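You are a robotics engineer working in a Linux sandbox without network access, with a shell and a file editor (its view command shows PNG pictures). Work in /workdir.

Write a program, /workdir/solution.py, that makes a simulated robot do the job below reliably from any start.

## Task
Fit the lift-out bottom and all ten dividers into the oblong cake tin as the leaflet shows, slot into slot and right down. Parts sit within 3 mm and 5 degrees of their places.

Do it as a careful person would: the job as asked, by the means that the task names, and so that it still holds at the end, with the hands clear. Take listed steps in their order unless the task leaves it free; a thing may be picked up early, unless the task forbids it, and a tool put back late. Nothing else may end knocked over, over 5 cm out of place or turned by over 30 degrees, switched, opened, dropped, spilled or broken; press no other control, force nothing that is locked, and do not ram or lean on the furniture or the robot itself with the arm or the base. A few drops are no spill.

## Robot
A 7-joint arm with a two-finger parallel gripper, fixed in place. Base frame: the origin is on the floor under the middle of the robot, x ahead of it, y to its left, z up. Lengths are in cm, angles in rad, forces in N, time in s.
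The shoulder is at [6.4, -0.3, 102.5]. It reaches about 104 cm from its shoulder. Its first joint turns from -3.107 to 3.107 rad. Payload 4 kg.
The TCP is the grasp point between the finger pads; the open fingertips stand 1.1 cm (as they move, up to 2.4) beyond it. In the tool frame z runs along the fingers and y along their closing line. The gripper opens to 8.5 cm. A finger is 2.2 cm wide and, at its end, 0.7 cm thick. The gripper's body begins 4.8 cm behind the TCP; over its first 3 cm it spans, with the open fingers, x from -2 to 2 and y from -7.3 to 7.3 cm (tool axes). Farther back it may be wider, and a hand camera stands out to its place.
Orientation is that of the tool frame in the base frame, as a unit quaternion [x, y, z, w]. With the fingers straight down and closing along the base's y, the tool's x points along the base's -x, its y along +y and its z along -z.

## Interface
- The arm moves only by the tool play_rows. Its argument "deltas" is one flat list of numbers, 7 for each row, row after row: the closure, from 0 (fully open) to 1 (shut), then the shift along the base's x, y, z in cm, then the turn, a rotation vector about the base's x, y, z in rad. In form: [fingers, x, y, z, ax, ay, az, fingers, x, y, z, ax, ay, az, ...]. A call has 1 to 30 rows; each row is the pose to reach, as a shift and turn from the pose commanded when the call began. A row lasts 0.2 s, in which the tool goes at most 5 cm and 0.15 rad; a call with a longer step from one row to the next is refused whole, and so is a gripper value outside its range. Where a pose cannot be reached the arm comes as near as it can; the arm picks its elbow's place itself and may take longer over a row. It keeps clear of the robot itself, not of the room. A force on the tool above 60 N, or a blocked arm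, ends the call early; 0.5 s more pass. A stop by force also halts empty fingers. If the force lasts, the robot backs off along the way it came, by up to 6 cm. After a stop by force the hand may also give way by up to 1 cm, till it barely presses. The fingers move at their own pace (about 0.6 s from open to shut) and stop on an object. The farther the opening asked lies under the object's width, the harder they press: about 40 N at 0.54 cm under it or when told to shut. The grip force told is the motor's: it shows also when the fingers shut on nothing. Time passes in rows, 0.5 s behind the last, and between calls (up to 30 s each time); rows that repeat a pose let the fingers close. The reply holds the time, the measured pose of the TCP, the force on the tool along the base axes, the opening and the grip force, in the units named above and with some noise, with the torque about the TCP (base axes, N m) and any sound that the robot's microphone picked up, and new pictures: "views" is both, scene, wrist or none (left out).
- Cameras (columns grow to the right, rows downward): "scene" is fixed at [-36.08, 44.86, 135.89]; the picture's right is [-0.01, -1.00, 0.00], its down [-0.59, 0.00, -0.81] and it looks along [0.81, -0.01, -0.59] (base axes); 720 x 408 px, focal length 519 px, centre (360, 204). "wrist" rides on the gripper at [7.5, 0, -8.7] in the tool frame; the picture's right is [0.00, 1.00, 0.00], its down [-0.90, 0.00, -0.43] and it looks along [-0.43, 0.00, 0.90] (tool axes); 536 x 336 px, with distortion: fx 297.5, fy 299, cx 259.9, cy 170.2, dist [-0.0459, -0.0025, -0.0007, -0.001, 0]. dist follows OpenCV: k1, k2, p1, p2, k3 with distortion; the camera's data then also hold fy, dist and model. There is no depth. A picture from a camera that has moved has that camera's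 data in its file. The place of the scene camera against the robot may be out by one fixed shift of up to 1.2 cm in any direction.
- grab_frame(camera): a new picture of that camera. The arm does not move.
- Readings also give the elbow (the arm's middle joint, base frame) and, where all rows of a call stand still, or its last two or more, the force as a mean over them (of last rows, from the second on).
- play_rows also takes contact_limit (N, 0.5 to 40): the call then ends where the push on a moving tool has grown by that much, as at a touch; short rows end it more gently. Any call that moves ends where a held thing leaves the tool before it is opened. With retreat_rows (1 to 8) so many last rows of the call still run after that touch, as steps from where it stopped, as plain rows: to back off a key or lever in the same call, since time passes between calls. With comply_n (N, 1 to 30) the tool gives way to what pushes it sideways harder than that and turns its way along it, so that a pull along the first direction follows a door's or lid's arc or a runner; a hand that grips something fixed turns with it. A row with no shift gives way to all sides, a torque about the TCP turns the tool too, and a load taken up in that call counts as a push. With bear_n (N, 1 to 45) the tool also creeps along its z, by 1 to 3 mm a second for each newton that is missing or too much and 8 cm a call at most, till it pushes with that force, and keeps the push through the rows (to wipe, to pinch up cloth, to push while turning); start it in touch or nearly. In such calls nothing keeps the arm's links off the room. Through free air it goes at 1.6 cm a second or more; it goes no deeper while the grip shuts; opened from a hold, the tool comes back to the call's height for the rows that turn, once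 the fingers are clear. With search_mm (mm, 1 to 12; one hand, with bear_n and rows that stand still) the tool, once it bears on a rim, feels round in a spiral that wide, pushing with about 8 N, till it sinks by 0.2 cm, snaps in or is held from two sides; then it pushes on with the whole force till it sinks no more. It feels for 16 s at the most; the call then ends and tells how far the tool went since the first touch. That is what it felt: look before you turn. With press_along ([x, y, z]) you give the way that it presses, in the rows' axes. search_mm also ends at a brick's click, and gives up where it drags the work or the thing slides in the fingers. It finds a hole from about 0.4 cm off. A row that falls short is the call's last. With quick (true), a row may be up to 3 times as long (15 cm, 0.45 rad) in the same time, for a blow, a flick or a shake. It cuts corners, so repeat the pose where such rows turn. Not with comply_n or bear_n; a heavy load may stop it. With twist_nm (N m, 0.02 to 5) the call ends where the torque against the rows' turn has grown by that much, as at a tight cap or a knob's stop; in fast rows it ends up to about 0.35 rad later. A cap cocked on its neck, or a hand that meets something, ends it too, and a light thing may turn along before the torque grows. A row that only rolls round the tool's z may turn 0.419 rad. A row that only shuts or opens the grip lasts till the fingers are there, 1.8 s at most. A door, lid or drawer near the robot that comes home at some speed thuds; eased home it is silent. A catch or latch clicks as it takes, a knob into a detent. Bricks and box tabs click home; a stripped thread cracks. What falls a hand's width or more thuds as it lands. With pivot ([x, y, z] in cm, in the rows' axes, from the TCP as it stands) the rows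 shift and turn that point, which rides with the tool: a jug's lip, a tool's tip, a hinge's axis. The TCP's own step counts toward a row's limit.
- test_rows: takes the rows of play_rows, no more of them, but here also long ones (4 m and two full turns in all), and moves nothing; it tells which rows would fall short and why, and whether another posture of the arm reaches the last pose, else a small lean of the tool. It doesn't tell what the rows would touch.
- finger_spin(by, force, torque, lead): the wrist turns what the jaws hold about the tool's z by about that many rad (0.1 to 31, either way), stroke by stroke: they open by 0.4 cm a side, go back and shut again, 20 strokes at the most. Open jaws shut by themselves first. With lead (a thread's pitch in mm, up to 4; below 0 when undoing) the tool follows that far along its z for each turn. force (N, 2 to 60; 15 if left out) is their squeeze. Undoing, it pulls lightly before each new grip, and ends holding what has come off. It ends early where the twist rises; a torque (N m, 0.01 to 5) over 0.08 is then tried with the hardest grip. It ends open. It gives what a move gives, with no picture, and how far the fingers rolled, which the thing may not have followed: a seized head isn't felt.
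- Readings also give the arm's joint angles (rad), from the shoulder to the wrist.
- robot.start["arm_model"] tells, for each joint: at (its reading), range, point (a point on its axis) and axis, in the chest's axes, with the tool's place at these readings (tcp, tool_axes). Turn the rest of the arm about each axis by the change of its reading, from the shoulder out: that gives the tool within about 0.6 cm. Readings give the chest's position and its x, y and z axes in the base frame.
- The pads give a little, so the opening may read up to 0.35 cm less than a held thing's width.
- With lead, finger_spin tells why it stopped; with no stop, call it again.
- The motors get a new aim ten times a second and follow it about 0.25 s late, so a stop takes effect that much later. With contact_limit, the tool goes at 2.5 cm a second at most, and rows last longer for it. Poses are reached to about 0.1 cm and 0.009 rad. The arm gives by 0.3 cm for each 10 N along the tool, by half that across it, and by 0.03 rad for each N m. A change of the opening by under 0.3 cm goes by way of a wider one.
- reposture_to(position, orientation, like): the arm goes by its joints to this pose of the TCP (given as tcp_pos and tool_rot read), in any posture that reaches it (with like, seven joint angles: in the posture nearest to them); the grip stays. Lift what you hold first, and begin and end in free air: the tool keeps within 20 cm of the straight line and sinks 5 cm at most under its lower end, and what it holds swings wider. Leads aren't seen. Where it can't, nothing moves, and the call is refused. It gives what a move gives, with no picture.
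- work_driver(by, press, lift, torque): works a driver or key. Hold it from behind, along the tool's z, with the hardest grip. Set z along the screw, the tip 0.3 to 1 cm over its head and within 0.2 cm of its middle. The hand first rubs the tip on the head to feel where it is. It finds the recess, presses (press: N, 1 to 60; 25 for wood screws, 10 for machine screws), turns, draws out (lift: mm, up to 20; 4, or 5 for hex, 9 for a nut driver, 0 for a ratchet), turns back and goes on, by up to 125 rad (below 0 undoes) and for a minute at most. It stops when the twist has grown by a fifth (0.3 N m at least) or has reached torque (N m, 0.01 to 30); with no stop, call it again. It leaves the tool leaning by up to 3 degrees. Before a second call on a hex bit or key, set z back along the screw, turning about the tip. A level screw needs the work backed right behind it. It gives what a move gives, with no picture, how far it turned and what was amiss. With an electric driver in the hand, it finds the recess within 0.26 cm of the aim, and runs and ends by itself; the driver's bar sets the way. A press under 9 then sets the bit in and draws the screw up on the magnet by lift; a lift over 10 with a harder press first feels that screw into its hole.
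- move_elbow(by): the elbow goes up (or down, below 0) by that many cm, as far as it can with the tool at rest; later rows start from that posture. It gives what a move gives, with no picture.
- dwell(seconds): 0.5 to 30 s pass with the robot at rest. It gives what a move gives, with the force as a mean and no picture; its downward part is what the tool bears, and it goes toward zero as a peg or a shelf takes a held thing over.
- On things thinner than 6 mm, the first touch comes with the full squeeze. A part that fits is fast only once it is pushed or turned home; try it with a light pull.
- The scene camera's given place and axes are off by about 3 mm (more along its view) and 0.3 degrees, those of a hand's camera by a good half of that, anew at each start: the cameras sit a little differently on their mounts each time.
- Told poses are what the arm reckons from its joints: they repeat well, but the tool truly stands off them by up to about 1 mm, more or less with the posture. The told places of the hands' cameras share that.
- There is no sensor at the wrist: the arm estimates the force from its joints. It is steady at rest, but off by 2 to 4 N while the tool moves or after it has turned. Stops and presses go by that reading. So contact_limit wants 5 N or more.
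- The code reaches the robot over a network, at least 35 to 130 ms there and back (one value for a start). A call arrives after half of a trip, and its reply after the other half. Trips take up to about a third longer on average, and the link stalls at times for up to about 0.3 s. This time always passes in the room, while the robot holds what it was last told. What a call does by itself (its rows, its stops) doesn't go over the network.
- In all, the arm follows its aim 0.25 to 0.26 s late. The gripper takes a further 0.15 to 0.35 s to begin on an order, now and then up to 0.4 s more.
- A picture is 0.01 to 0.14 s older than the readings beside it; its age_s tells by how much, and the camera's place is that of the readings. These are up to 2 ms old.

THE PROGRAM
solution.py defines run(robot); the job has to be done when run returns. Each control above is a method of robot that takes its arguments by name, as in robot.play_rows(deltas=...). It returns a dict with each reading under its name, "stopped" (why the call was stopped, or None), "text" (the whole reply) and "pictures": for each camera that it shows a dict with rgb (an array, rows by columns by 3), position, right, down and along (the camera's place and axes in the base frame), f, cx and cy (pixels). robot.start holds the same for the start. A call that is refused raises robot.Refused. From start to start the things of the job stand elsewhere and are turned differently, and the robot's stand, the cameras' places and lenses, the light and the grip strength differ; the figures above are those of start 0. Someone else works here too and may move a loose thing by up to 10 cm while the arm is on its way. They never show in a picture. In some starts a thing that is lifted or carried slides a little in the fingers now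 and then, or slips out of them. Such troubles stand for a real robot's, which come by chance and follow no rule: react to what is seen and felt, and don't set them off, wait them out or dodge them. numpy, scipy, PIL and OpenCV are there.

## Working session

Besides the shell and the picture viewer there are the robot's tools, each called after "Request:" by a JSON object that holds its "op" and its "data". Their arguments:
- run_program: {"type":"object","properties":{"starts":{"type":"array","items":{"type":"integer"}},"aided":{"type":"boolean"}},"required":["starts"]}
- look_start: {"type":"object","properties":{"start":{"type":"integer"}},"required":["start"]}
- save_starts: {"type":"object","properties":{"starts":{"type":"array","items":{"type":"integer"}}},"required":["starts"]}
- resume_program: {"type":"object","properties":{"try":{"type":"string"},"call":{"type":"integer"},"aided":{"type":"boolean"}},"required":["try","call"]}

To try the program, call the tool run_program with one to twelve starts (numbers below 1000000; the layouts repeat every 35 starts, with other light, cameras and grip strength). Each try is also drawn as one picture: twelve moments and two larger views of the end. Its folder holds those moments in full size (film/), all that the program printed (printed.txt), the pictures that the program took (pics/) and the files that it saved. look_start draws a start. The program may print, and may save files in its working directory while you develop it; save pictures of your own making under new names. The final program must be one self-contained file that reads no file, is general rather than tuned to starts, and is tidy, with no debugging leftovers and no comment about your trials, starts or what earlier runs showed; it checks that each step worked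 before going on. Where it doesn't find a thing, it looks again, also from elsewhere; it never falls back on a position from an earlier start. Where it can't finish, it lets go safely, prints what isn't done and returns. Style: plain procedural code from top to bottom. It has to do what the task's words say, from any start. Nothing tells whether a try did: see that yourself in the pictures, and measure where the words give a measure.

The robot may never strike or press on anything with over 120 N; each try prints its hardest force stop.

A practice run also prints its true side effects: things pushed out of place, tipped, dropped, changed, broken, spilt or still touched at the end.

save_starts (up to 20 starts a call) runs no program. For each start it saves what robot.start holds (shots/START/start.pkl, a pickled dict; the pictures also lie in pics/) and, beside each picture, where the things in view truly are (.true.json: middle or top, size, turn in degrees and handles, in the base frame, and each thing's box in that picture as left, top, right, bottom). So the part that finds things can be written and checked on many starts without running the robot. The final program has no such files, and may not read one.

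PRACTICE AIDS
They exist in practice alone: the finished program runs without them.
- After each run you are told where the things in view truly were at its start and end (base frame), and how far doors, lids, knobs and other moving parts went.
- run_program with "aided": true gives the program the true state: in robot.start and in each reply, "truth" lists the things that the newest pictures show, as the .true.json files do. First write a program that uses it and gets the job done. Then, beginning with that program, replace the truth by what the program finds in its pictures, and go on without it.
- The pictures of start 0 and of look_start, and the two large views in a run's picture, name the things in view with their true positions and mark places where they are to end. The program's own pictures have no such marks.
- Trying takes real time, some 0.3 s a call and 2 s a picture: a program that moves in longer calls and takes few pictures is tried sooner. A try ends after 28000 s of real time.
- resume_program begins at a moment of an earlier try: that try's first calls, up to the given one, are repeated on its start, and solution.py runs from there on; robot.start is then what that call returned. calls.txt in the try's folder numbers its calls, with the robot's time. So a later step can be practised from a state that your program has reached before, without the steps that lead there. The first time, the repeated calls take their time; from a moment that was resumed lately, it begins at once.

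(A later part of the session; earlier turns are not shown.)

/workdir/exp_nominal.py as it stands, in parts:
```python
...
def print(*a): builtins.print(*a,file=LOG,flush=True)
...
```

Request:
{"op": "run_program", "data": {"starts": [129,130,131,132,133,134,135,136,137,138,139,140]}}

```text
start 129: the program ran to its end; ended at 461 s after 198 calls; force stops 0; side effects: none; picture: runs/060_start129/film.png
truly, at the start (base frame, cm): lift-out bottom middle [33.4, 23.6, 77.1], turned 135.0 degrees; long divider middle [20.3, 52.5, 76.2], turned 45.0 degrees; long divider middle [23.3, 49.6, 76.2], turned 45.0 degrees; long divider middle [26.2, 46.6, 76.2], turned 45.0 degrees; short divider middle [48.4, 5.3, 76.2], turned -45.0 degrees; short divider middle [51.6, 8.5, 76.2], turned -45.0 degrees; short divider middle [54.8, 11.7, 76.2], turned -45.0 degrees; short divider middle [58.0, 14.8, 76.2], turned -45.0 degrees; short divider middle [61.2, 18.0, 76.2], turned -45.0 degrees; short divider middle [64.3, 21.2, 76.2], turned -45.0 degrees; short divider middle [67.5, 24.4, 76.2], turned -45.0 degrees; divider board middle [41.4, 31.5, 74.3], turned -45.0 degrees; oblong cake tin middle [45.1, 39.5, 76.4], turned -45.0 degrees
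truly, at the end (base frame, cm): lift-out bottom middle [45.1, 39.3, 77.4], turned 134.0 degrees; long divider middle [42.3, 36.5, 76.7], turned 134.0 degrees; long divider middle [45.1, 39.2, 76.7], turned 134.0 degrees; long divider middle [47.9, 42.0, 76.7], turned 134.0 degrees; short divider middle [37.8, 46.7, 76.7], turned 44.0 degrees; short divider middle [40.3, 44.2, 76.7], turned 44.0 degrees; short divider middle [42.7, 41.7, 76.7], turned 44.0 degrees; short divider middle [45.1, 39.2, 76.7], turned 44.0 degrees; short divider middle [47.6, 36.7, 76.7], turned 44.0 degrees; short divider middle [50.0, 34.2, 76.7], turned 44.0 degrees; short divider middle [52.5, 31.7, 76.7], turned 44.0 degrees; oblong cake tin middle [45.1, 39.4, 76.4], turned -45.0 degrees; divider board middle [41.4, 31.5, 74.3], turned -45.0 degrees; leaflet middle [59.7, 64.2, 86.3], turned -44.0 degrees
The bottom and all ten dividers are in the tin.

start 130: the program ran to its end; ended at 469 s after 206 calls; force stops 0; side effects: none; picture: runs/060_start130/film.png
truly, at the start (base frame, cm): lift-out bottom middle [39.2, 26.5, 77.1], turned -45.0 degrees; long divider middle [27.4, 52.5, 76.2], turned 45.0 degrees; long divider middle [30.3, 49.6, 76.2], turned 45.0 degrees; long divider middle [33.3, 46.6, 76.2], turned 45.0 degrees; short divider middle [55.5, 5.3, 76.2], turned -45.0 degrees; short divider middle [58.7, 8.5, 76.2], turned -45.0 degrees; short divider middle [61.9, 11.7, 76.2], turned -45.0 degrees; short divider middle [65.1, 14.8, 76.2], turned -45.0 degrees; short divider middle [68.2, 18.0, 76.2], turned -45.0 degrees; short divider middle [71.4, 21.2, 76.2], turned -45.0 degrees; short divider middle [74.6, 24.4, 76.2], turned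 -45.0 degrees; folded maroon t-shirt middle [81.8, 0.8, 76.1], turned -44.0 degrees; folded grey t-shirt middle [82.1, 1.8, 74.0], turned -46.0 degrees; divider board middle [48.4, 31.5, 74.3], turned -45.0 degrees; oblong cake tin middle [52.2, 39.5, 76.4], turned -45.0 degrees
truly, at the end (base frame, cm): lift-out bottom middle [52.1, 39.4, 77.4], turned -45.0 degrees; long divider middle [49.3, 36.7, 76.7], turned 135.0 degrees; long divider middle [52.1, 39.4, 76.7], turned 135.0 degrees; long divider middle [54.9, 42.2, 76.7], turned 135.0 degrees; short divider middle [44.8, 46.9, 76.7], turned 45.0 degrees; short divider middle [47.3, 44.4, 76.7], turned 44.0 degrees; short divider middle [49.7, 42.0, 76.7], turned 44.0 degrees; short divider middle [52.2, 39.5, 76.7], turned 44.0 degrees; short divider middle [54.6, 37.0, 76.7], turned 45.0 degrees; short divider middle [57.1, 34.5, 76.7], turned 45.0 degrees; short divider middle [59.5, 32.0, 76.7], turned 45.0 degrees; oblong cake tin middle [52.1, 39.4, 76.4], turned -45.0 degrees; divider board middle [48.4, 31.5, 74.3], turned -45.0 degrees; leaflet middle [65.7, 63.1, 86.3], turned -51.0 degrees
The bottom and all ten dividers are in the tin.

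start 131: the program ran to its end; ended at 487 s after 218 calls; force stops 0; side effects: none; picture: runs/060_start131/film.png
truly, at the start (base frame, cm): lift-out bottom middle [32.2, 40.7, 77.1], turned -45.0 degrees; long divider middle [20.3, 66.7, 76.2], turned 45.0 degrees; long divider middle [23.3, 63.7, 76.2], turned 45.0 degrees; long divider middle [26.2, 60.7, 76.2], turned 45.0 degrees; short divider middle [48.4, 19.4, 76.2], turned -45.0 degrees; short divider middle [51.6, 22.6, 76.2], turned -45.0 degrees; short divider middle [54.8, 25.8, 76.2], turned -45.0 degrees; short divider middle [58.0, 29.0, 76.2], turned -45.0 degrees; short divider middle [61.2, 32.2, 76.2], turned -45.0 degrees; short divider middle [64.3, 35.4, 76.2], turned -45.0 degrees; short divider middle [67.5, 38.5, 76.2], turned -45.0 degrees; divider board middle [41.4, 45.6, 74.3], turned -45.0 degrees; oblong cake tin middle [45.1, 53.6, 76.4], turned -45.0 degrees
truly, at the end (base frame, cm): lift-out bottom middle [45.1, 53.6, 77.4], turned -45.0 degrees; long divider middle [42.3, 50.9, 76.7], turned 135.0 degrees; long divider middle [45.1, 53.6, 76.7], turned 135.0 degrees; long divider middle [47.8, 56.4, 76.7], turned 135.0 degrees; short divider middle [37.6, 61.0, 76.7], turned 45.0 degrees; short divider middle [40.1, 58.5, 76.7], turned 45.0 degrees; short divider middle [42.6, 56.1, 76.7], turned 45.0 degrees; short divider middle [45.1, 53.6, 76.7], turned 45.0 degrees; short divider middle [47.6, 51.2, 76.7], turned 45.0 degrees; short divider middle [50.0, 48.8, 76.7], turned 45.0 degrees; short divider middle [52.5, 46.3, 76.7], turned 45.0 degrees; oblong cake tin middle [45.0, 53.6, 76.4], turned -45.0 degrees; divider board middle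 [41.4, 45.6, 74.3], turned -45.0 degrees; leaflet middle [60.6, 77.0, 86.3], turned -42.0 degrees
The bottom and all ten dividers are in the tin.

start 132: the program ran to its end; ended at 494 s after 226 calls; force stops 0; side effects: none; picture: runs/060_start132/film.png
truly, at the start (base frame, cm): lift-out bottom middle [42.8, 37.1, 77.1], turned -45.0 degrees; long divider middle [30.9, 63.1, 76.2], turned 45.0 degrees; long divider middle [33.9, 60.2, 76.2], turned 45.0 degrees; long divider middle [36.8, 57.2, 76.2], turned 45.0 degrees; short divider middle [59.0, 15.9, 76.2], turned -45.0 degrees; short divider middle [62.2, 19.1, 76.2], turned -45.0 degrees; short divider middle [65.4, 22.3, 76.2], turned -45.0 degrees; short divider middle [68.6, 25.5, 76.2], turned -45.0 degrees; short divider middle [71.8, 28.6, 76.2], turned -45.0 degrees; short divider middle [75.0, 31.8, 76.2], turned -45.0 degrees; short divider middle [78.1, 35.0, 76.2], turned -45.0 degrees; green t-shirt middle [17.4, 72.5, 76.0], its own corners (two of the hem, then the upper outer ends) [[15.7, 77.2, 73.6], [16.9, 71.1, 76.1], [17.5, 85.1, 73.6], [9.4, 68.8, 73.5]], the middle of its top edge [30.0, 73.8, 73.7], 20% lying open; divider board middle [52.0, 42.1, 74.3], turned -45.0 degrees; oblong cake tin middle [55.7, 50.1, 76.4], turned -45.0 degrees
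truly, at the end (base frame, cm): lift-out bottom middle [55.8, 50.1, 77.4], turned -45.0 degrees; long divider middle [53.0, 47.3, 76.7], turned 135.0 degrees; long divider middle [55.8, 50.0, 76.7], turned 135.0 degrees; long divider middle [58.5, 52.8, 76.7], turned 135.0 degrees; short divider middle [48.3, 57.4, 76.7], turned 45.0 degrees; short divider middle [50.8, 55.0, 76.7], turned 46.0 degrees; short divider middle [53.3, 52.5, 76.7], turned 45.0 degrees; short divider middle [55.7, 50.0, 76.7], turned 46.0 degrees; short divider middle [58.3, 47.6, 76.7], turned 45.0 degrees; short divider middle [60.8, 45.1, 76.7], turned 46.0 degrees; short divider middle [63.3, 42.7, 76.7], turned 45.0 degrees; oblong cake tin middle [55.7, 50.1, 76.4], turned -45.0 degrees; divider board middle [52.0, 42.1, 74.3], turned -45.0 degrees; leaflet middle [70.2, 69.2, 86.3], turned -47.0 degrees
A part has slipped out of the fingers.
A part has slipped out of the fingers.
A short divider stopped 3.0 cm over its seat and is lifted out again.
The bottom and all ten dividers are in the tin.

start 133: the program ran to its end; ended at 452 s after 197 calls; force stops 0; side effects: none; picture: runs/060_start133/film.png
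truly, at the start (base frame, cm): lift-out bottom middle [28.6, 37.1, 77.1], turned -45.0 degrees; long divider middle [16.8, 63.1, 76.2], turned 45.0 degrees; long divider middle [19.7, 60.2, 76.2], turned 45.0 degrees; long divider middle [22.7, 57.2, 76.2], turned 45.0 degrees; short divider middle [44.9, 15.9, 76.2], turned -45.0 degrees; short divider middle [48.1, 19.1, 76.2], turned -45.0 degrees; short divider middle [51.3, 22.3, 76.2], turned -45.0 degrees; short divider middle [54.4, 25.5, 76.2], turned -45.0 degrees; short divider middle [57.6, 28.6, 76.2], turned -45.0 degrees; short divider middle [60.8, 31.8, 76.2], turned -45.0 degrees; short divider middle [64.0, 35.0, 76.2], turned -45.0 degrees; divider board middle [37.8, 42.1, 74.3], turned -45.0 degrees; oblong cake tin middle [41.6, 50.1, 76.4], turned -45.0 degrees
truly, at the end (base frame, cm): lift-out bottom middle [41.4, 49.9, 77.4], turned -45.0 degrees; long divider middle [38.6, 47.2, 76.7], turned 135.0 degrees; long divider middle [41.4, 49.9, 76.7], turned 135.0 degrees; long divider middle [44.2, 52.7, 76.7], turned 135.0 degrees; short divider middle [34.0, 57.4, 76.7], turned 45.0 degrees; short divider middle [36.5, 54.9, 76.7], turned 44.0 degrees; short divider middle [38.9, 52.5, 76.7], turned 44.0 degrees; short divider middle [41.4, 49.9, 76.7], turned 45.0 degrees; short divider middle [43.9, 47.5, 76.7], turned 45.0 degrees; short divider middle [46.4, 44.9, 76.7], turned 44.0 degrees; short divider middle [48.8, 42.6, 76.7], turned 44.0 degrees; oblong cake tin middle [41.5, 50.1, 76.4], turned -45.0 degrees; divider board middle [37.8, 42.1, 74.3], turned -45.0 degrees; leaflet middle [66.7, 60.3, 86.3], turned -47.0 degrees
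The bottom and all ten dividers are in the tin.

start 134: the program ran to its end; ended at 441 s after 191 calls; force stops 0; side effects: none; picture: runs/060_start134/film.png
truly, at the start (base frame, cm): lift-out bottom middle [32.2, 33.6, 77.1], turned -45.0 degrees; long divider middle [20.3, 59.6, 76.2], turned 45.0 degrees; long divider middle [23.3, 56.6, 76.2], turned 45.0 degrees; long divider middle [26.2, 53.7, 76.2], turned 45.0 degrees; short divider middle [48.4, 12.4, 76.2], turned -45.0 degrees; short divider middle [51.6, 15.6, 76.2], turned -45.0 degrees; short divider middle [54.8, 18.7, 76.2], turned -45.0 degrees; short divider middle [58.0, 21.9, 76.2], turned -45.0 degrees; short divider middle [61.2, 25.1, 76.2], turned -45.0 degrees; short divider middle [64.3, 28.3, 76.2], turned -45.0 degrees; short divider middle [67.5, 31.5, 76.2], turned -45.0 degrees; divider board middle [41.4, 38.5, 74.3], turned -45.0 degrees; oblong cake tin middle [45.1, 46.5, 76.4], turned -45.0 degrees
truly, at the end (base frame, cm): lift-out bottom middle [45.1, 46.5, 77.4], turned -45.0 degrees; long divider middle [42.3, 43.9, 76.7], turned 135.0 degrees; long divider middle [45.1, 46.6, 76.7], turned 135.0 degrees; long divider middle [47.8, 49.4, 76.7], turned 135.0 degrees; short divider middle [37.6, 54.1, 76.7], turned 45.0 degrees; short divider middle [40.1, 51.6, 76.7], turned 45.0 degrees; short divider middle [42.6, 49.1, 76.7], turned 45.0 degrees; short divider middle [45.0, 46.6, 76.7], turned 45.0 degrees; short divider middle [47.6, 44.1, 76.7], turned 45.0 degrees; short divider middle [50.0, 41.7, 76.7], turned 45.0 degrees; short divider middle [52.4, 39.2, 76.7], turned 45.0 degrees; oblong cake tin middle [45.0, 46.5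, 76.4], turned -45.0 degrees; divider board middle [41.4, 38.5, 74.3], turned -45.0 degrees; leaflet middle [63.4, 63.3, 86.3], turned -36.0 degrees
The bottom and all ten dividers are in the tin.

start 135: the program ran to its end; ended at 484 s after 215 calls; force stops 0; side effects: none; picture: runs/060_start135/film.png
truly, at the start (base frame, cm): lift-out bottom middle [42.8, 37.1, 77.1], turned -45.0 degrees; long divider middle [30.9, 63.1, 76.2], turned 45.0 degrees; long divider middle [33.9, 60.2, 76.2], turned 45.0 degrees; long divider middle [36.8, 57.2, 76.2], turned 45.0 degrees; short divider middle [59.0, 15.9, 76.2], turned -45.0 degrees; short divider middle [62.2, 19.1, 76.2], turned -45.0 degrees; short divider middle [65.4, 22.3, 76.2], turned -45.0 degrees; short divider middle [68.6, 25.5, 76.2], turned -45.0 degrees; short divider middle [71.8, 28.6, 76.2], turned -45.0 degrees; short divider middle [75.0, 31.8, 76.2], turned -45.0 degrees; short divider middle [78.1, 35.0, 76.2], turned -45.0 degrees; divider board middle [52.0, 42.1, 74.3], turned -45.0 degrees; oblong cake tin middle [55.7, 50.1, 76.4], turned -45.0 degrees
truly, at the end (base frame, cm): lift-out bottom middle [55.8, 50.2, 77.4], turned -45.0 degrees; long divider middle [52.9, 47.5, 76.7], turned 135.0 degrees; long divider middle [55.7, 50.3, 76.7], turned 135.0 degrees; long divider middle [58.5, 53.0, 76.7], turned 135.0 degrees; short divider middle [48.3, 57.7, 76.7], turned 45.0 degrees; short divider middle [50.8, 55.2, 76.7], turned 45.0 degrees; short divider middle [53.3, 52.8, 76.7], turned 45.0 degrees; short divider middle [55.8, 50.3, 76.7], turned 45.0 degrees; short divider middle [58.2, 47.8, 76.7], turned 45.0 degrees; short divider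 middle [60.7, 45.3, 76.7], turned 45.0 degrees; short divider middle [63.1, 42.9, 76.7], turned 45.0 degrees; oblong cake tin middle [55.7, 50.2, 76.4], turned -45.0 degrees; divider board middle [52.0, 42.1, 74.3], turned -45.0 degrees; leaflet middle [69.4, 71.2, 86.3], turned -49.0 degrees
A short divider stopped 3.6 cm over its seat and is lifted out again.
A short divider stopped 3.6 cm over its seat and is lifted out again.
The bottom and all ten dividers are in the tin.

start 136: the program ran to its end; ended at 454 s after 198 calls; force stops 0; side effects: none; picture: runs/060_start136/film.png
truly, at the start (base frame, cm): lift-out bottom middle [35.7, 37.1, 77.1], turned -45.0 degrees; long divider middle [23.8, 63.1, 76.2], turned 45.0 degrees; long divider middle [26.8, 60.2, 76.2], turned 45.0 degrees; long divider middle [29.8, 57.2, 76.2], turned 45.0 degrees; short divider middle [52.0, 15.9, 76.2], turned -45.0 degrees; short divider middle [55.2, 19.1, 76.2], turned -45.0 degrees; short divider middle [58.3, 22.3, 76.2], turned -45.0 degrees; short divider middle [61.5, 25.5, 76.2], turned -45.0 degrees; short divider middle [64.7, 28.6, 76.2], turned -45.0 degrees; short divider middle [67.9, 31.8, 76.2], turned -45.0 degrees; short divider middle [71.1, 35.0, 76.2], turned -45.0 degrees; folded maroon t-shirt middle [78.3, 11.4, 76.1], turned -44.0 degrees; folded grey t-shirt middle [78.6, 12.4, 74.0], turned -46.0 degrees; divider board middle [44.9, 42.1, 74.3], turned -45.0 degrees; oblong cake tin middle [48.6, 50.1, 76.4], turned -45.0 degrees
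truly, at the end (base frame, cm): lift-out bottom middle [48.7, 50.1, 77.4], turned -45.0 degrees; long divider middle [45.8, 47.3, 76.7], turned 135.0 degrees; long divider middle [48.6, 50.1, 76.7], turned 135.0 degrees; long divider middle [51.3, 52.9, 76.7], turned 135.0 degrees; short divider middle [41.0, 57.5, 76.7], turned 46.0 degrees; short divider middle [43.5, 55.1, 76.7], turned 46.0 degrees; short divider middle [46.1, 52.6, 76.7], turned 46.0 degrees; short divider middle [48.5, 50.2, 76.7], turned 46.0 degrees; short divider middle [51.1, 47.7, 76.7], turned 46.0 degrees; short divider middle [53.6, 45.2, 76.7], turned 46.0 degrees; short divider middle [56.1, 42.8, 76.7], turned 46.0 degrees; oblong cake tin middle [48.6, 50.1, 76.4], turned -45.0 degrees; divider board middle [44.9, 42.1, 74.3], turned -45.0 degrees; leaflet middle [66.0, 67.6, 86.3], turned -38.0 degrees
A short divider stopped 2.0 cm over its seat and is lifted out again.
The bottom and all ten dividers are in the tin.

start 137: the program ran to its end; ended at 466 s after 204 calls; force stops 0; side effects: none; picture: runs/060_start137/film.png
truly, at the start (base frame, cm): lift-out bottom middle [35.7, 37.1, 77.1], turned -45.0 degrees; long divider middle [23.8, 63.1, 76.2], turned 45.0 degrees; long divider middle [26.8, 60.2, 76.2], turned 45.0 degrees; long divider middle [29.8, 57.2, 76.2], turned 45.0 degrees; short divider middle [52.0, 15.9, 76.2], turned -45.0 degrees; short divider middle [55.2, 19.1, 76.2], turned -45.0 degrees; short divider middle [58.3, 22.3, 76.2], turned -45.0 degrees; short divider middle [61.5, 25.5, 76.2], turned -45.0 degrees; short divider middle [64.7, 28.6, 76.2], turned -45.0 degrees; short divider middle [67.9, 31.8,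 76.2], turned -45.0 degrees; short divider middle [71.1, 35.0, 76.2], turned -45.0 degrees; divider board middle [44.9, 42.1, 74.3], turned -45.0 degrees; oblong cake tin middle [48.6, 50.1, 76.4], turned -45.0 degrees
truly, at the end (base frame, cm): lift-out bottom middle [48.7, 50.1, 77.4], turned -45.0 degrees; long divider middle [45.9, 47.4, 76.7], turned 135.0 degrees; long divider middle [48.7, 50.1, 76.7], turned 135.0 degrees; long divider middle [51.5, 52.9, 76.7], turned 135.0 degrees; short divider middle [41.2, 57.5, 76.7], turned 45.0 degrees; short divider middle [43.7, 55.1, 76.7], turned 45.0 degrees; short divider middle [46.2, 52.6, 76.7], turned 45.0 degrees; short divider middle [48.7, 50.1, 76.7], turned 45.0 degrees; short divider middle [51.2, 47.7, 76.7], turned 45.0 degrees; short divider middle [53.7, 45.2, 76.7], turned 45.0 degrees; short divider middle [56.2, 42.7, 76.7], turned 45.0 degrees; oblong cake tin middle [48.6, 50.1, 76.4], turned -45.0 degrees; divider board middle [44.9, 42.1, 74.3], turned -45.0 degrees; leaflet middle [68.4, 67.8, 86.3], turned -40.0 degrees
A short divider stopped 3.5 cm over its seat and is lifted out again.
A short divider stopped 3.0 cm over its seat and is lifted out again.
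The bottom and all ten dividers are in the tin.

start 138: the program ran to its end; ended at 439 s after 191 calls; force stops 0; side effects: none; picture: runs/060_start138/film.png
truly, at the start (base frame, cm): lift-out bottom middle [28.6, 37.1, 77.1], turned -45.0 degrees; long divider middle [16.8, 63.1, 76.2], turned 45.0 degrees; long divider middle [19.7, 60.2, 76.2], turned 45.0 degrees; long divider middle [22.7, 57.2, 76.2], turned 45.0 degrees; short divider middle [44.9, 15.9, 76.2], turned -45.0 degrees; short divider middle [48.1, 19.1, 76.2], turned -45.0 degrees; short divider middle [51.3, 22.3, 76.2], turned -45.0 degrees; short divider middle [54.4, 25.5, 76.2], turned -45.0 degrees; short divider middle [57.6, 28.6, 76.2], turned -45.0 degrees; short divider middle [60.8, 31.8, 76.2], turned -45.0 degrees; short divider middle [64.0, 35.0, 76.2], turned -45.0 degrees; folded maroon t-shirt middle [71.2, 11.4, 76.1], turned -44.0 degrees; folded grey t-shirt middle [71.5, 12.4, 74.0], turned -46.0 degrees; divider board middle [37.8, 42.1, 74.3], turned -45.0 degrees
truly, at the end (base frame, cm): lift-out bottom middle [41.6, 50.0, 77.4], turned -45.0 degrees; long divider middle [38.8, 47.1, 76.7], turned 135.0 degrees; long divider middle [41.6, 49.9, 76.7], turned 135.0 degrees; long divider middle [44.3, 52.7, 76.7], turned 135.0 degrees; short divider middle [34.2, 57.3, 76.7], turned 45.0 degrees; short divider middle [36.6, 54.9, 76.7], turned 45.0 degrees; short divider middle [39.1, 52.3, 76.7], turned 45.0 degrees; short divider middle [41.6, 49.8, 76.7], turned 45.0 degrees; short divider middle [44.1, 47.4, 76.7], turned 45.0 degrees; short divider middle [46.6, 45.0, 76.7], turned 45.0 degrees; short divider middle [49.0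, 42.6, 76.7], turned 45.0 degrees; oblong cake tin middle [41.5, 50.0, 76.4], turned -45.0 degrees; divider board middle [37.8, 42.1, 74.3], turned -45.0 degrees; leaflet middle [69.0, 57.9, 86.3], turned -46.0 degrees
The bottom and all ten dividers are in the tin.

start 139: the program ran to its end; ended at 439 s after 187 calls; force stops 0; side effects: none; picture: runs/060_start139/film.png
truly, at the start (base frame, cm): lift-out bottom middle [35.7, 37.1, 77.1], turned -45.0 degrees; long divider middle [23.8, 63.1, 76.2], turned 45.0 degrees; long divider middle [26.8, 60.2, 76.2], turned 45.0 degrees; long divider middle [29.8, 57.2, 76.2], turned 45.0 degrees; short divider middle [52.0, 15.9, 76.2], turned -45.0 degrees; short divider middle [55.2, 19.1, 76.2], turned -45.0 degrees; short divider middle [58.3, 22.3, 76.2], turned -45.0 degrees; short divider middle [61.5, 25.5, 76.2], turned -45.0 degrees; short divider middle [64.7, 28.6, 76.2], turned -45.0 degrees; short divider middle [67.9, 31.8, 76.2], turned -45.0 degrees; short divider middle [71.1, 35.0, 76.2], turned -45.0 degrees; divider board middle [44.9, 42.1, 74.3], turned -45.0 degrees; oblong cake tin middle [48.6, 50.1, 76.4], turned -45.0 degrees
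truly, at the end (base frame, cm): lift-out bottom middle [48.6, 49.9, 77.4], turned -45.0 degrees; long divider middle [45.9, 47.1, 76.7], turned 135.0 degrees; long divider middle [48.6, 49.9, 76.7], turned 135.0 degrees; long divider middle [51.4, 52.6, 76.7], turned 135.0 degrees; short divider middle [41.2, 57.3, 76.7], turned 45.0 degrees; short divider middle [43.6, 54.8, 76.7], turned 45.0 degrees; short divider middle [46.2, 52.3, 76.7], turned 45.0 degrees; short divider middle [48.6, 49.8, 76.7], turned 45.0 degrees; short divider middle [51.1, 47.4, 76.7], turned 45.0 degrees; short divider middle [53.6, 44.9, 76.7], turned 45.0 degrees; short divider middle [56.1, 42.5, 76.7], turned 45.0 degrees; oblong cake tin middle [48.6, 50.0, 76.4], turned -45.0 degrees; divider board middle [44.9, 42.1, 74.3], turned -45.0 degrees; leaflet middle [69.5, 64.0, 86.3], turned -54.0 degrees
The bottom and all ten dividers are in the tin.

start 140: the program ran to its end; ended at 487 s after 205 calls; force stops 0; side effects: none; picture: runs/060_start140/film.png
truly, at the start (base frame, cm): lift-out bottom middle [28.6, 44.2, 77.1], turned -45.0 degrees; long divider middle [16.8, 70.2, 76.2], turned 45.0 degrees; long divider middle [19.7, 67.2, 76.2], turned 45.0 degrees; long divider middle [22.7, 64.3, 76.2], turned 45.0 degrees; short divider middle [44.9, 23.0, 76.2], turned -45.0 degrees; short divider middle [48.1, 26.2, 76.2], turned -45.0 degrees; short divider middle [51.3, 29.3, 76.2], turned -45.0 degrees; short divider middle [54.4, 32.5, 76.2], turned -45.0 degrees; short divider middle [57.6, 35.7, 76.2], turned -45.0 degrees; short divider middle [60.8, 38.9, 76.2], turned -45.0 degrees; short divider middle [64.0, 42.1, 76.2],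 turned -45.0 degrees; folded maroon t-shirt middle [71.2, 18.5, 76.1], turned -44.0 degrees; folded grey t-shirt middle [71.5, 19.4, 74.0], turned -46.0 degrees
truly, at the end (base frame, cm): lift-out bottom middle [41.6, 57.3, 77.4], turned -45.0 degrees; long divider middle [38.8, 54.6, 76.7], turned 135.0 degrees; long divider middle [41.6, 57.4, 76.7], turned 135.0 degrees; long divider middle [44.3, 60.1, 76.7], turned 135.0 degrees; short divider middle [34.2, 64.8, 76.7], turned 45.0 degrees; short divider middle [36.6, 62.3, 76.7], turned 45.0 degrees; short divider middle [39.1, 59.9, 76.7], turned 45.0 degrees; short divider middle [41.6, 57.4, 76.7], turned 45.0 degrees; short divider middle [44.1, 54.9, 76.7], turned 45.0 degrees; short divider middle [46.6, 52.4, 76.7], turned 45.0 degrees; short divider middle [49.1, 49.9, 76.7], turned 45.0 degrees; oblong cake tin middle [41.6, 57.3, 76.4], turned -45.0 degrees; divider board middle [37.8, 49.1, 74.3], turned -45.0 degrees; leaflet middle [54.5, 79.0, 86.3], turned -38.0 degrees
A short divider stopped 3.3 cm over its seat and is lifted out again.
A short divider stopped 2.9 cm over its seat and is lifted out again.
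The bottom and all ten dividers are in the tin.
```

```bash
cd /workdir && ls runs/060_start129 runs/060_start129/film | head -40; ls dev
```

```text
runs/060_start129:
calls.txt
film
film.png
pics
printed.txt
solution.py

runs/060_start129/film:
00_0s.png
01_29s.png
02_55s.png
03_80s.png
04_106s.png
05_134s.png
06_159s.png
07_198s.png
08_247s.png
09_311s.png
10_388s.png
11_461s.png
v7 copied to solution.py at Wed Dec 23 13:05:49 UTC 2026; unaided runs from 129
coarse.py
coarse2.py
collect.py
core_v1.py
core_v2.py
core_v3.py
core_v4.py
core_v5.py
core_v6a.py
core_v6b.py
core_v7a.py
core_v7b.py
data.py
e1.py
e10.py
e11.py
e12.py
e13.py
e14.py
e2.py
e3.py
e4.py
e5.py
e6.py
e7.py
e8.py
e9.py
ed.py
edit10.py
edit11.py
edit12.py
edit13.py
edit14.py
edit15.py
edit16.py
edit17.py
edit18.py
edit19.py
edit20.py
edit21.py
edit22.py
edit23.py
edit24.py
edit25.py
edit26.py
edit27.py
edit28.py
edit3.py
edit4.py
edit5.py
edit6.py
edit7.py
edit8.py
edit9.py
ev1.py
ev2.py
ev3.py
exp_head.py
fk.py
fk2.py
harness.py
hev.py
hev2.py
m.png
mb.pkl
mb.py
mb2.py
mb3.py
mb4.py
mb5.npy
mb5.py
mb6.py
mb7.py
mk.sh
mouth.py
pinch_ev.py
sh.sh
sight_ev.py
solution_e14.py
stands.py
stat.py
t128.png
vis.py
zoom1.py
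zoom2.py
```

View /workdir/runs/060_start129/film.png

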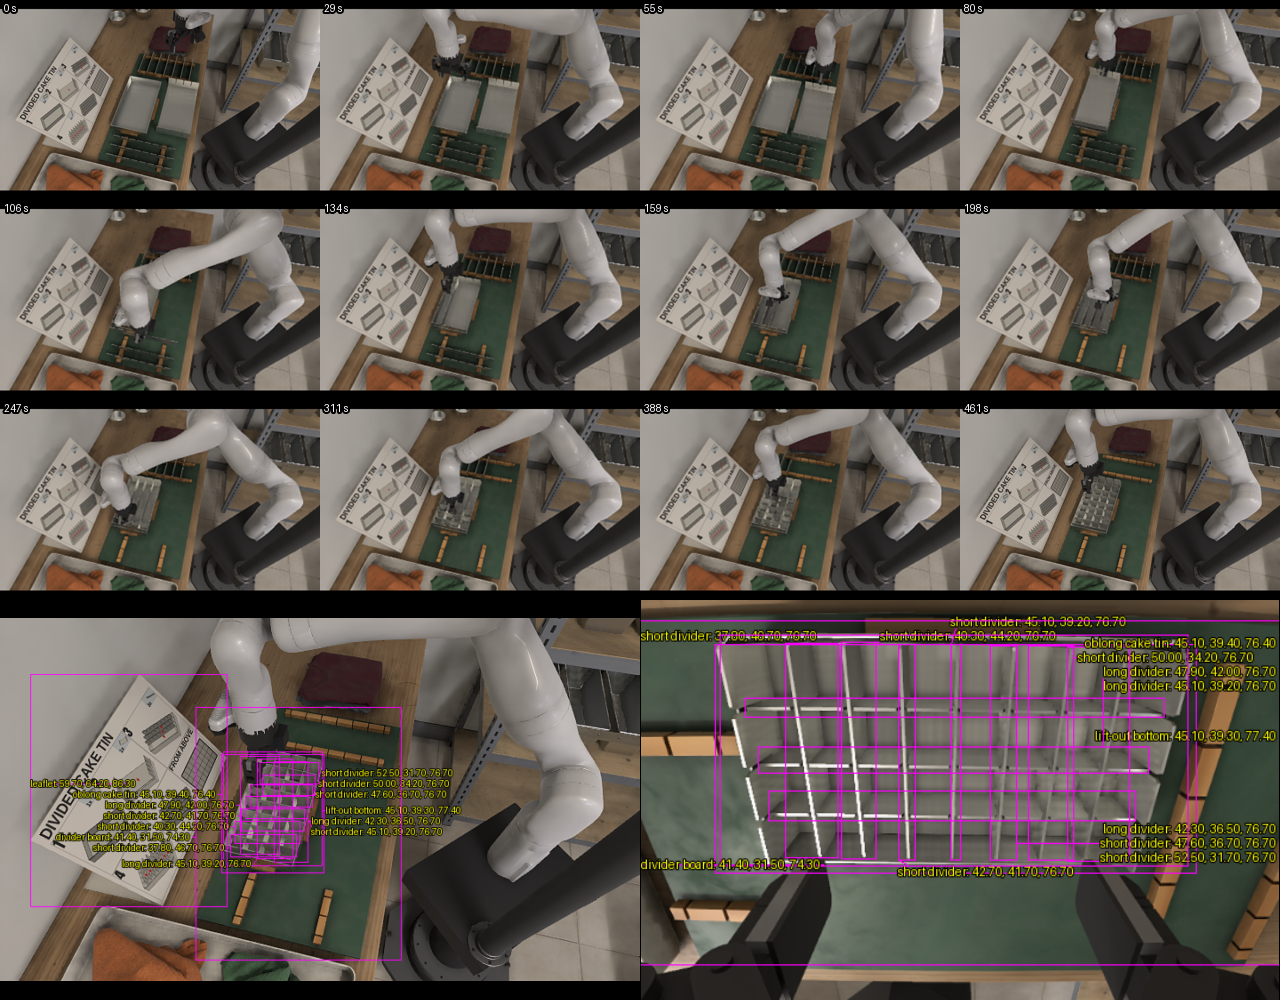

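```bash
cd /workdir && cat > dev/tol.py <<'E'
import numpy as np
D={
129:"45.1 39.4|45.1 39.3 42.3 36.5 45.1 39.2 47.9 42.0 37.8 46.7 40.3 44.2 42.7 41.7 45.1 39.2 47.6 36.7 50.0 34.2 52.5 31.7",
130:"52.1 39.4|52.1 39.4 49.3 36.7 52.1 39.4 54.9 42.2 44.8 46.9 47.3 44.4 49.7 42.0 52.2 39.5 54.6 37.0 57.1 34.5 59.5 32.0",
131:"45.0 53.6|45.1 53.6 42.3 50.9 45.1 53.6 47.8 56.4 37.6 61.0 40.1 58.5 42.6 56.1 45.1 53.6 47.6 51.2 50.0 48.8 52.5 46.3",
132:"55.7 50.1|55.8 50.1 53.0 47.3 55.8 50.0 58.5 52.8 48.3 57.4 50.8 55.0 53.3 52.5 55.7 50.0 58.3 47.6 60.8 45.1 63.3 42.7",
133:"41.5 50.1|41.4 49.9 38.6 47.2 41.4 49.9 44.2 52.7 34.0 57.4 36.5 54.9 38.9 52.5 41.4 49.9 43.9 47.5 46.4 44.9 48.8 42.6",
134:"45.0 46.5|45.1 46.5 42.3 43.9 45.1 46.6 47.8 49.4 37.6 54.1 40.1 51.6 42.6 49.1 45.0 46.6 47.6 44.1 50.0 41.7 52.4 39.2",
135:"55.7 50.2|55.8 50.2 52.9 47.5 55.7 50.3 58.5 53.0 48.3 57.7 50.8 55.2 53.3 52.8 55.8 50.3 58.2 47.8 60.7 45.3 63.1 42.9",
136:"48.6 50.1|48.7 50.1 45.8 47.3 48.6 50.1 51.3 52.9 41.0 57.5 43.5 55.1 46.1 52.6 48.5 50.2 51.1 47.7 53.6 45.2 56.1 42.8",
137:"48.6 50.1|48.7 50.1 45.9 47.4 48.7 50.1 51.5 52.9 41.2 57.5 43.7 55.1 46.2 52.6 48.7 50.1 51.2 47.7 53.7 45.2 56.2 42.7",
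138:"41.5 50.0|41.6 50.0 38.8 47.1 41.6 49.9 44.3 52.7 34.2 57.3 36.6 54.9 39.1 52.3 41.6 49.8 44.1 47.4 46.6 45.0 49.0 42.6",
139:"48.6 50.0|48.6 49.9 45.9 47.1 48.6 49.9 51.4 52.6 41.2 57.3 43.6 54.8 46.2 52.3 48.6 49.8 51.1 47.4 53.6 44.9 56.1 42.5",
140:"41.6 57.3|41.6 57.3 38.8 54.6 41.6 57.4 44.3 60.1 34.2 64.8 36.6 62.3 39.1 59.9 41.6 57.4 44.1 54.9 46.6 52.4 49.1 49.9",
}
U=np.array([1,-1])/2**.5; V=np.array([1,1])/2**.5
nom=np.array([(0,0)]+[(0,v) for v in(-3.9,0,3.9)]+[(u,0) for u in 3.5*np.arange(-3,4)])
for k,s in D.items():
    t,p=[np.array(x.split(),float) for x in s.split('|')]
    p=p.reshape(-1,2)-t
    e=np.c_[p@U,p@V]-nom
    print(k,'max %.2f'%np.linalg.norm(e,axis=1).max(),'mean',e.mean(0).round(2))
E
python3 dev/tol.py; cp core.py dev/core_v7.py
```

```text
129 max 0.28 mean [ 0.15 -0.11]
130 max 0.16 mean [-0.01  0.07]
131 max 0.16 mean [0.03 0.08]
132 max 0.18 mean [0.1  0.02]
133 max 0.26 mean [ 0.04 -0.17]
134 max 0.18 mean [-0.04  0.12]
135 max 0.15 mean [-0.03  0.08]
136 max 0.18 mean [-0.04  0.01]
137 max 0.18 mean [0.05 0.09]
138 max 0.22 mean [ 0.13 -0.  ]
139 max 0.20 mean [ 0.12 -0.08]
140 max 0.13 mean [-0.04  0.04]
```

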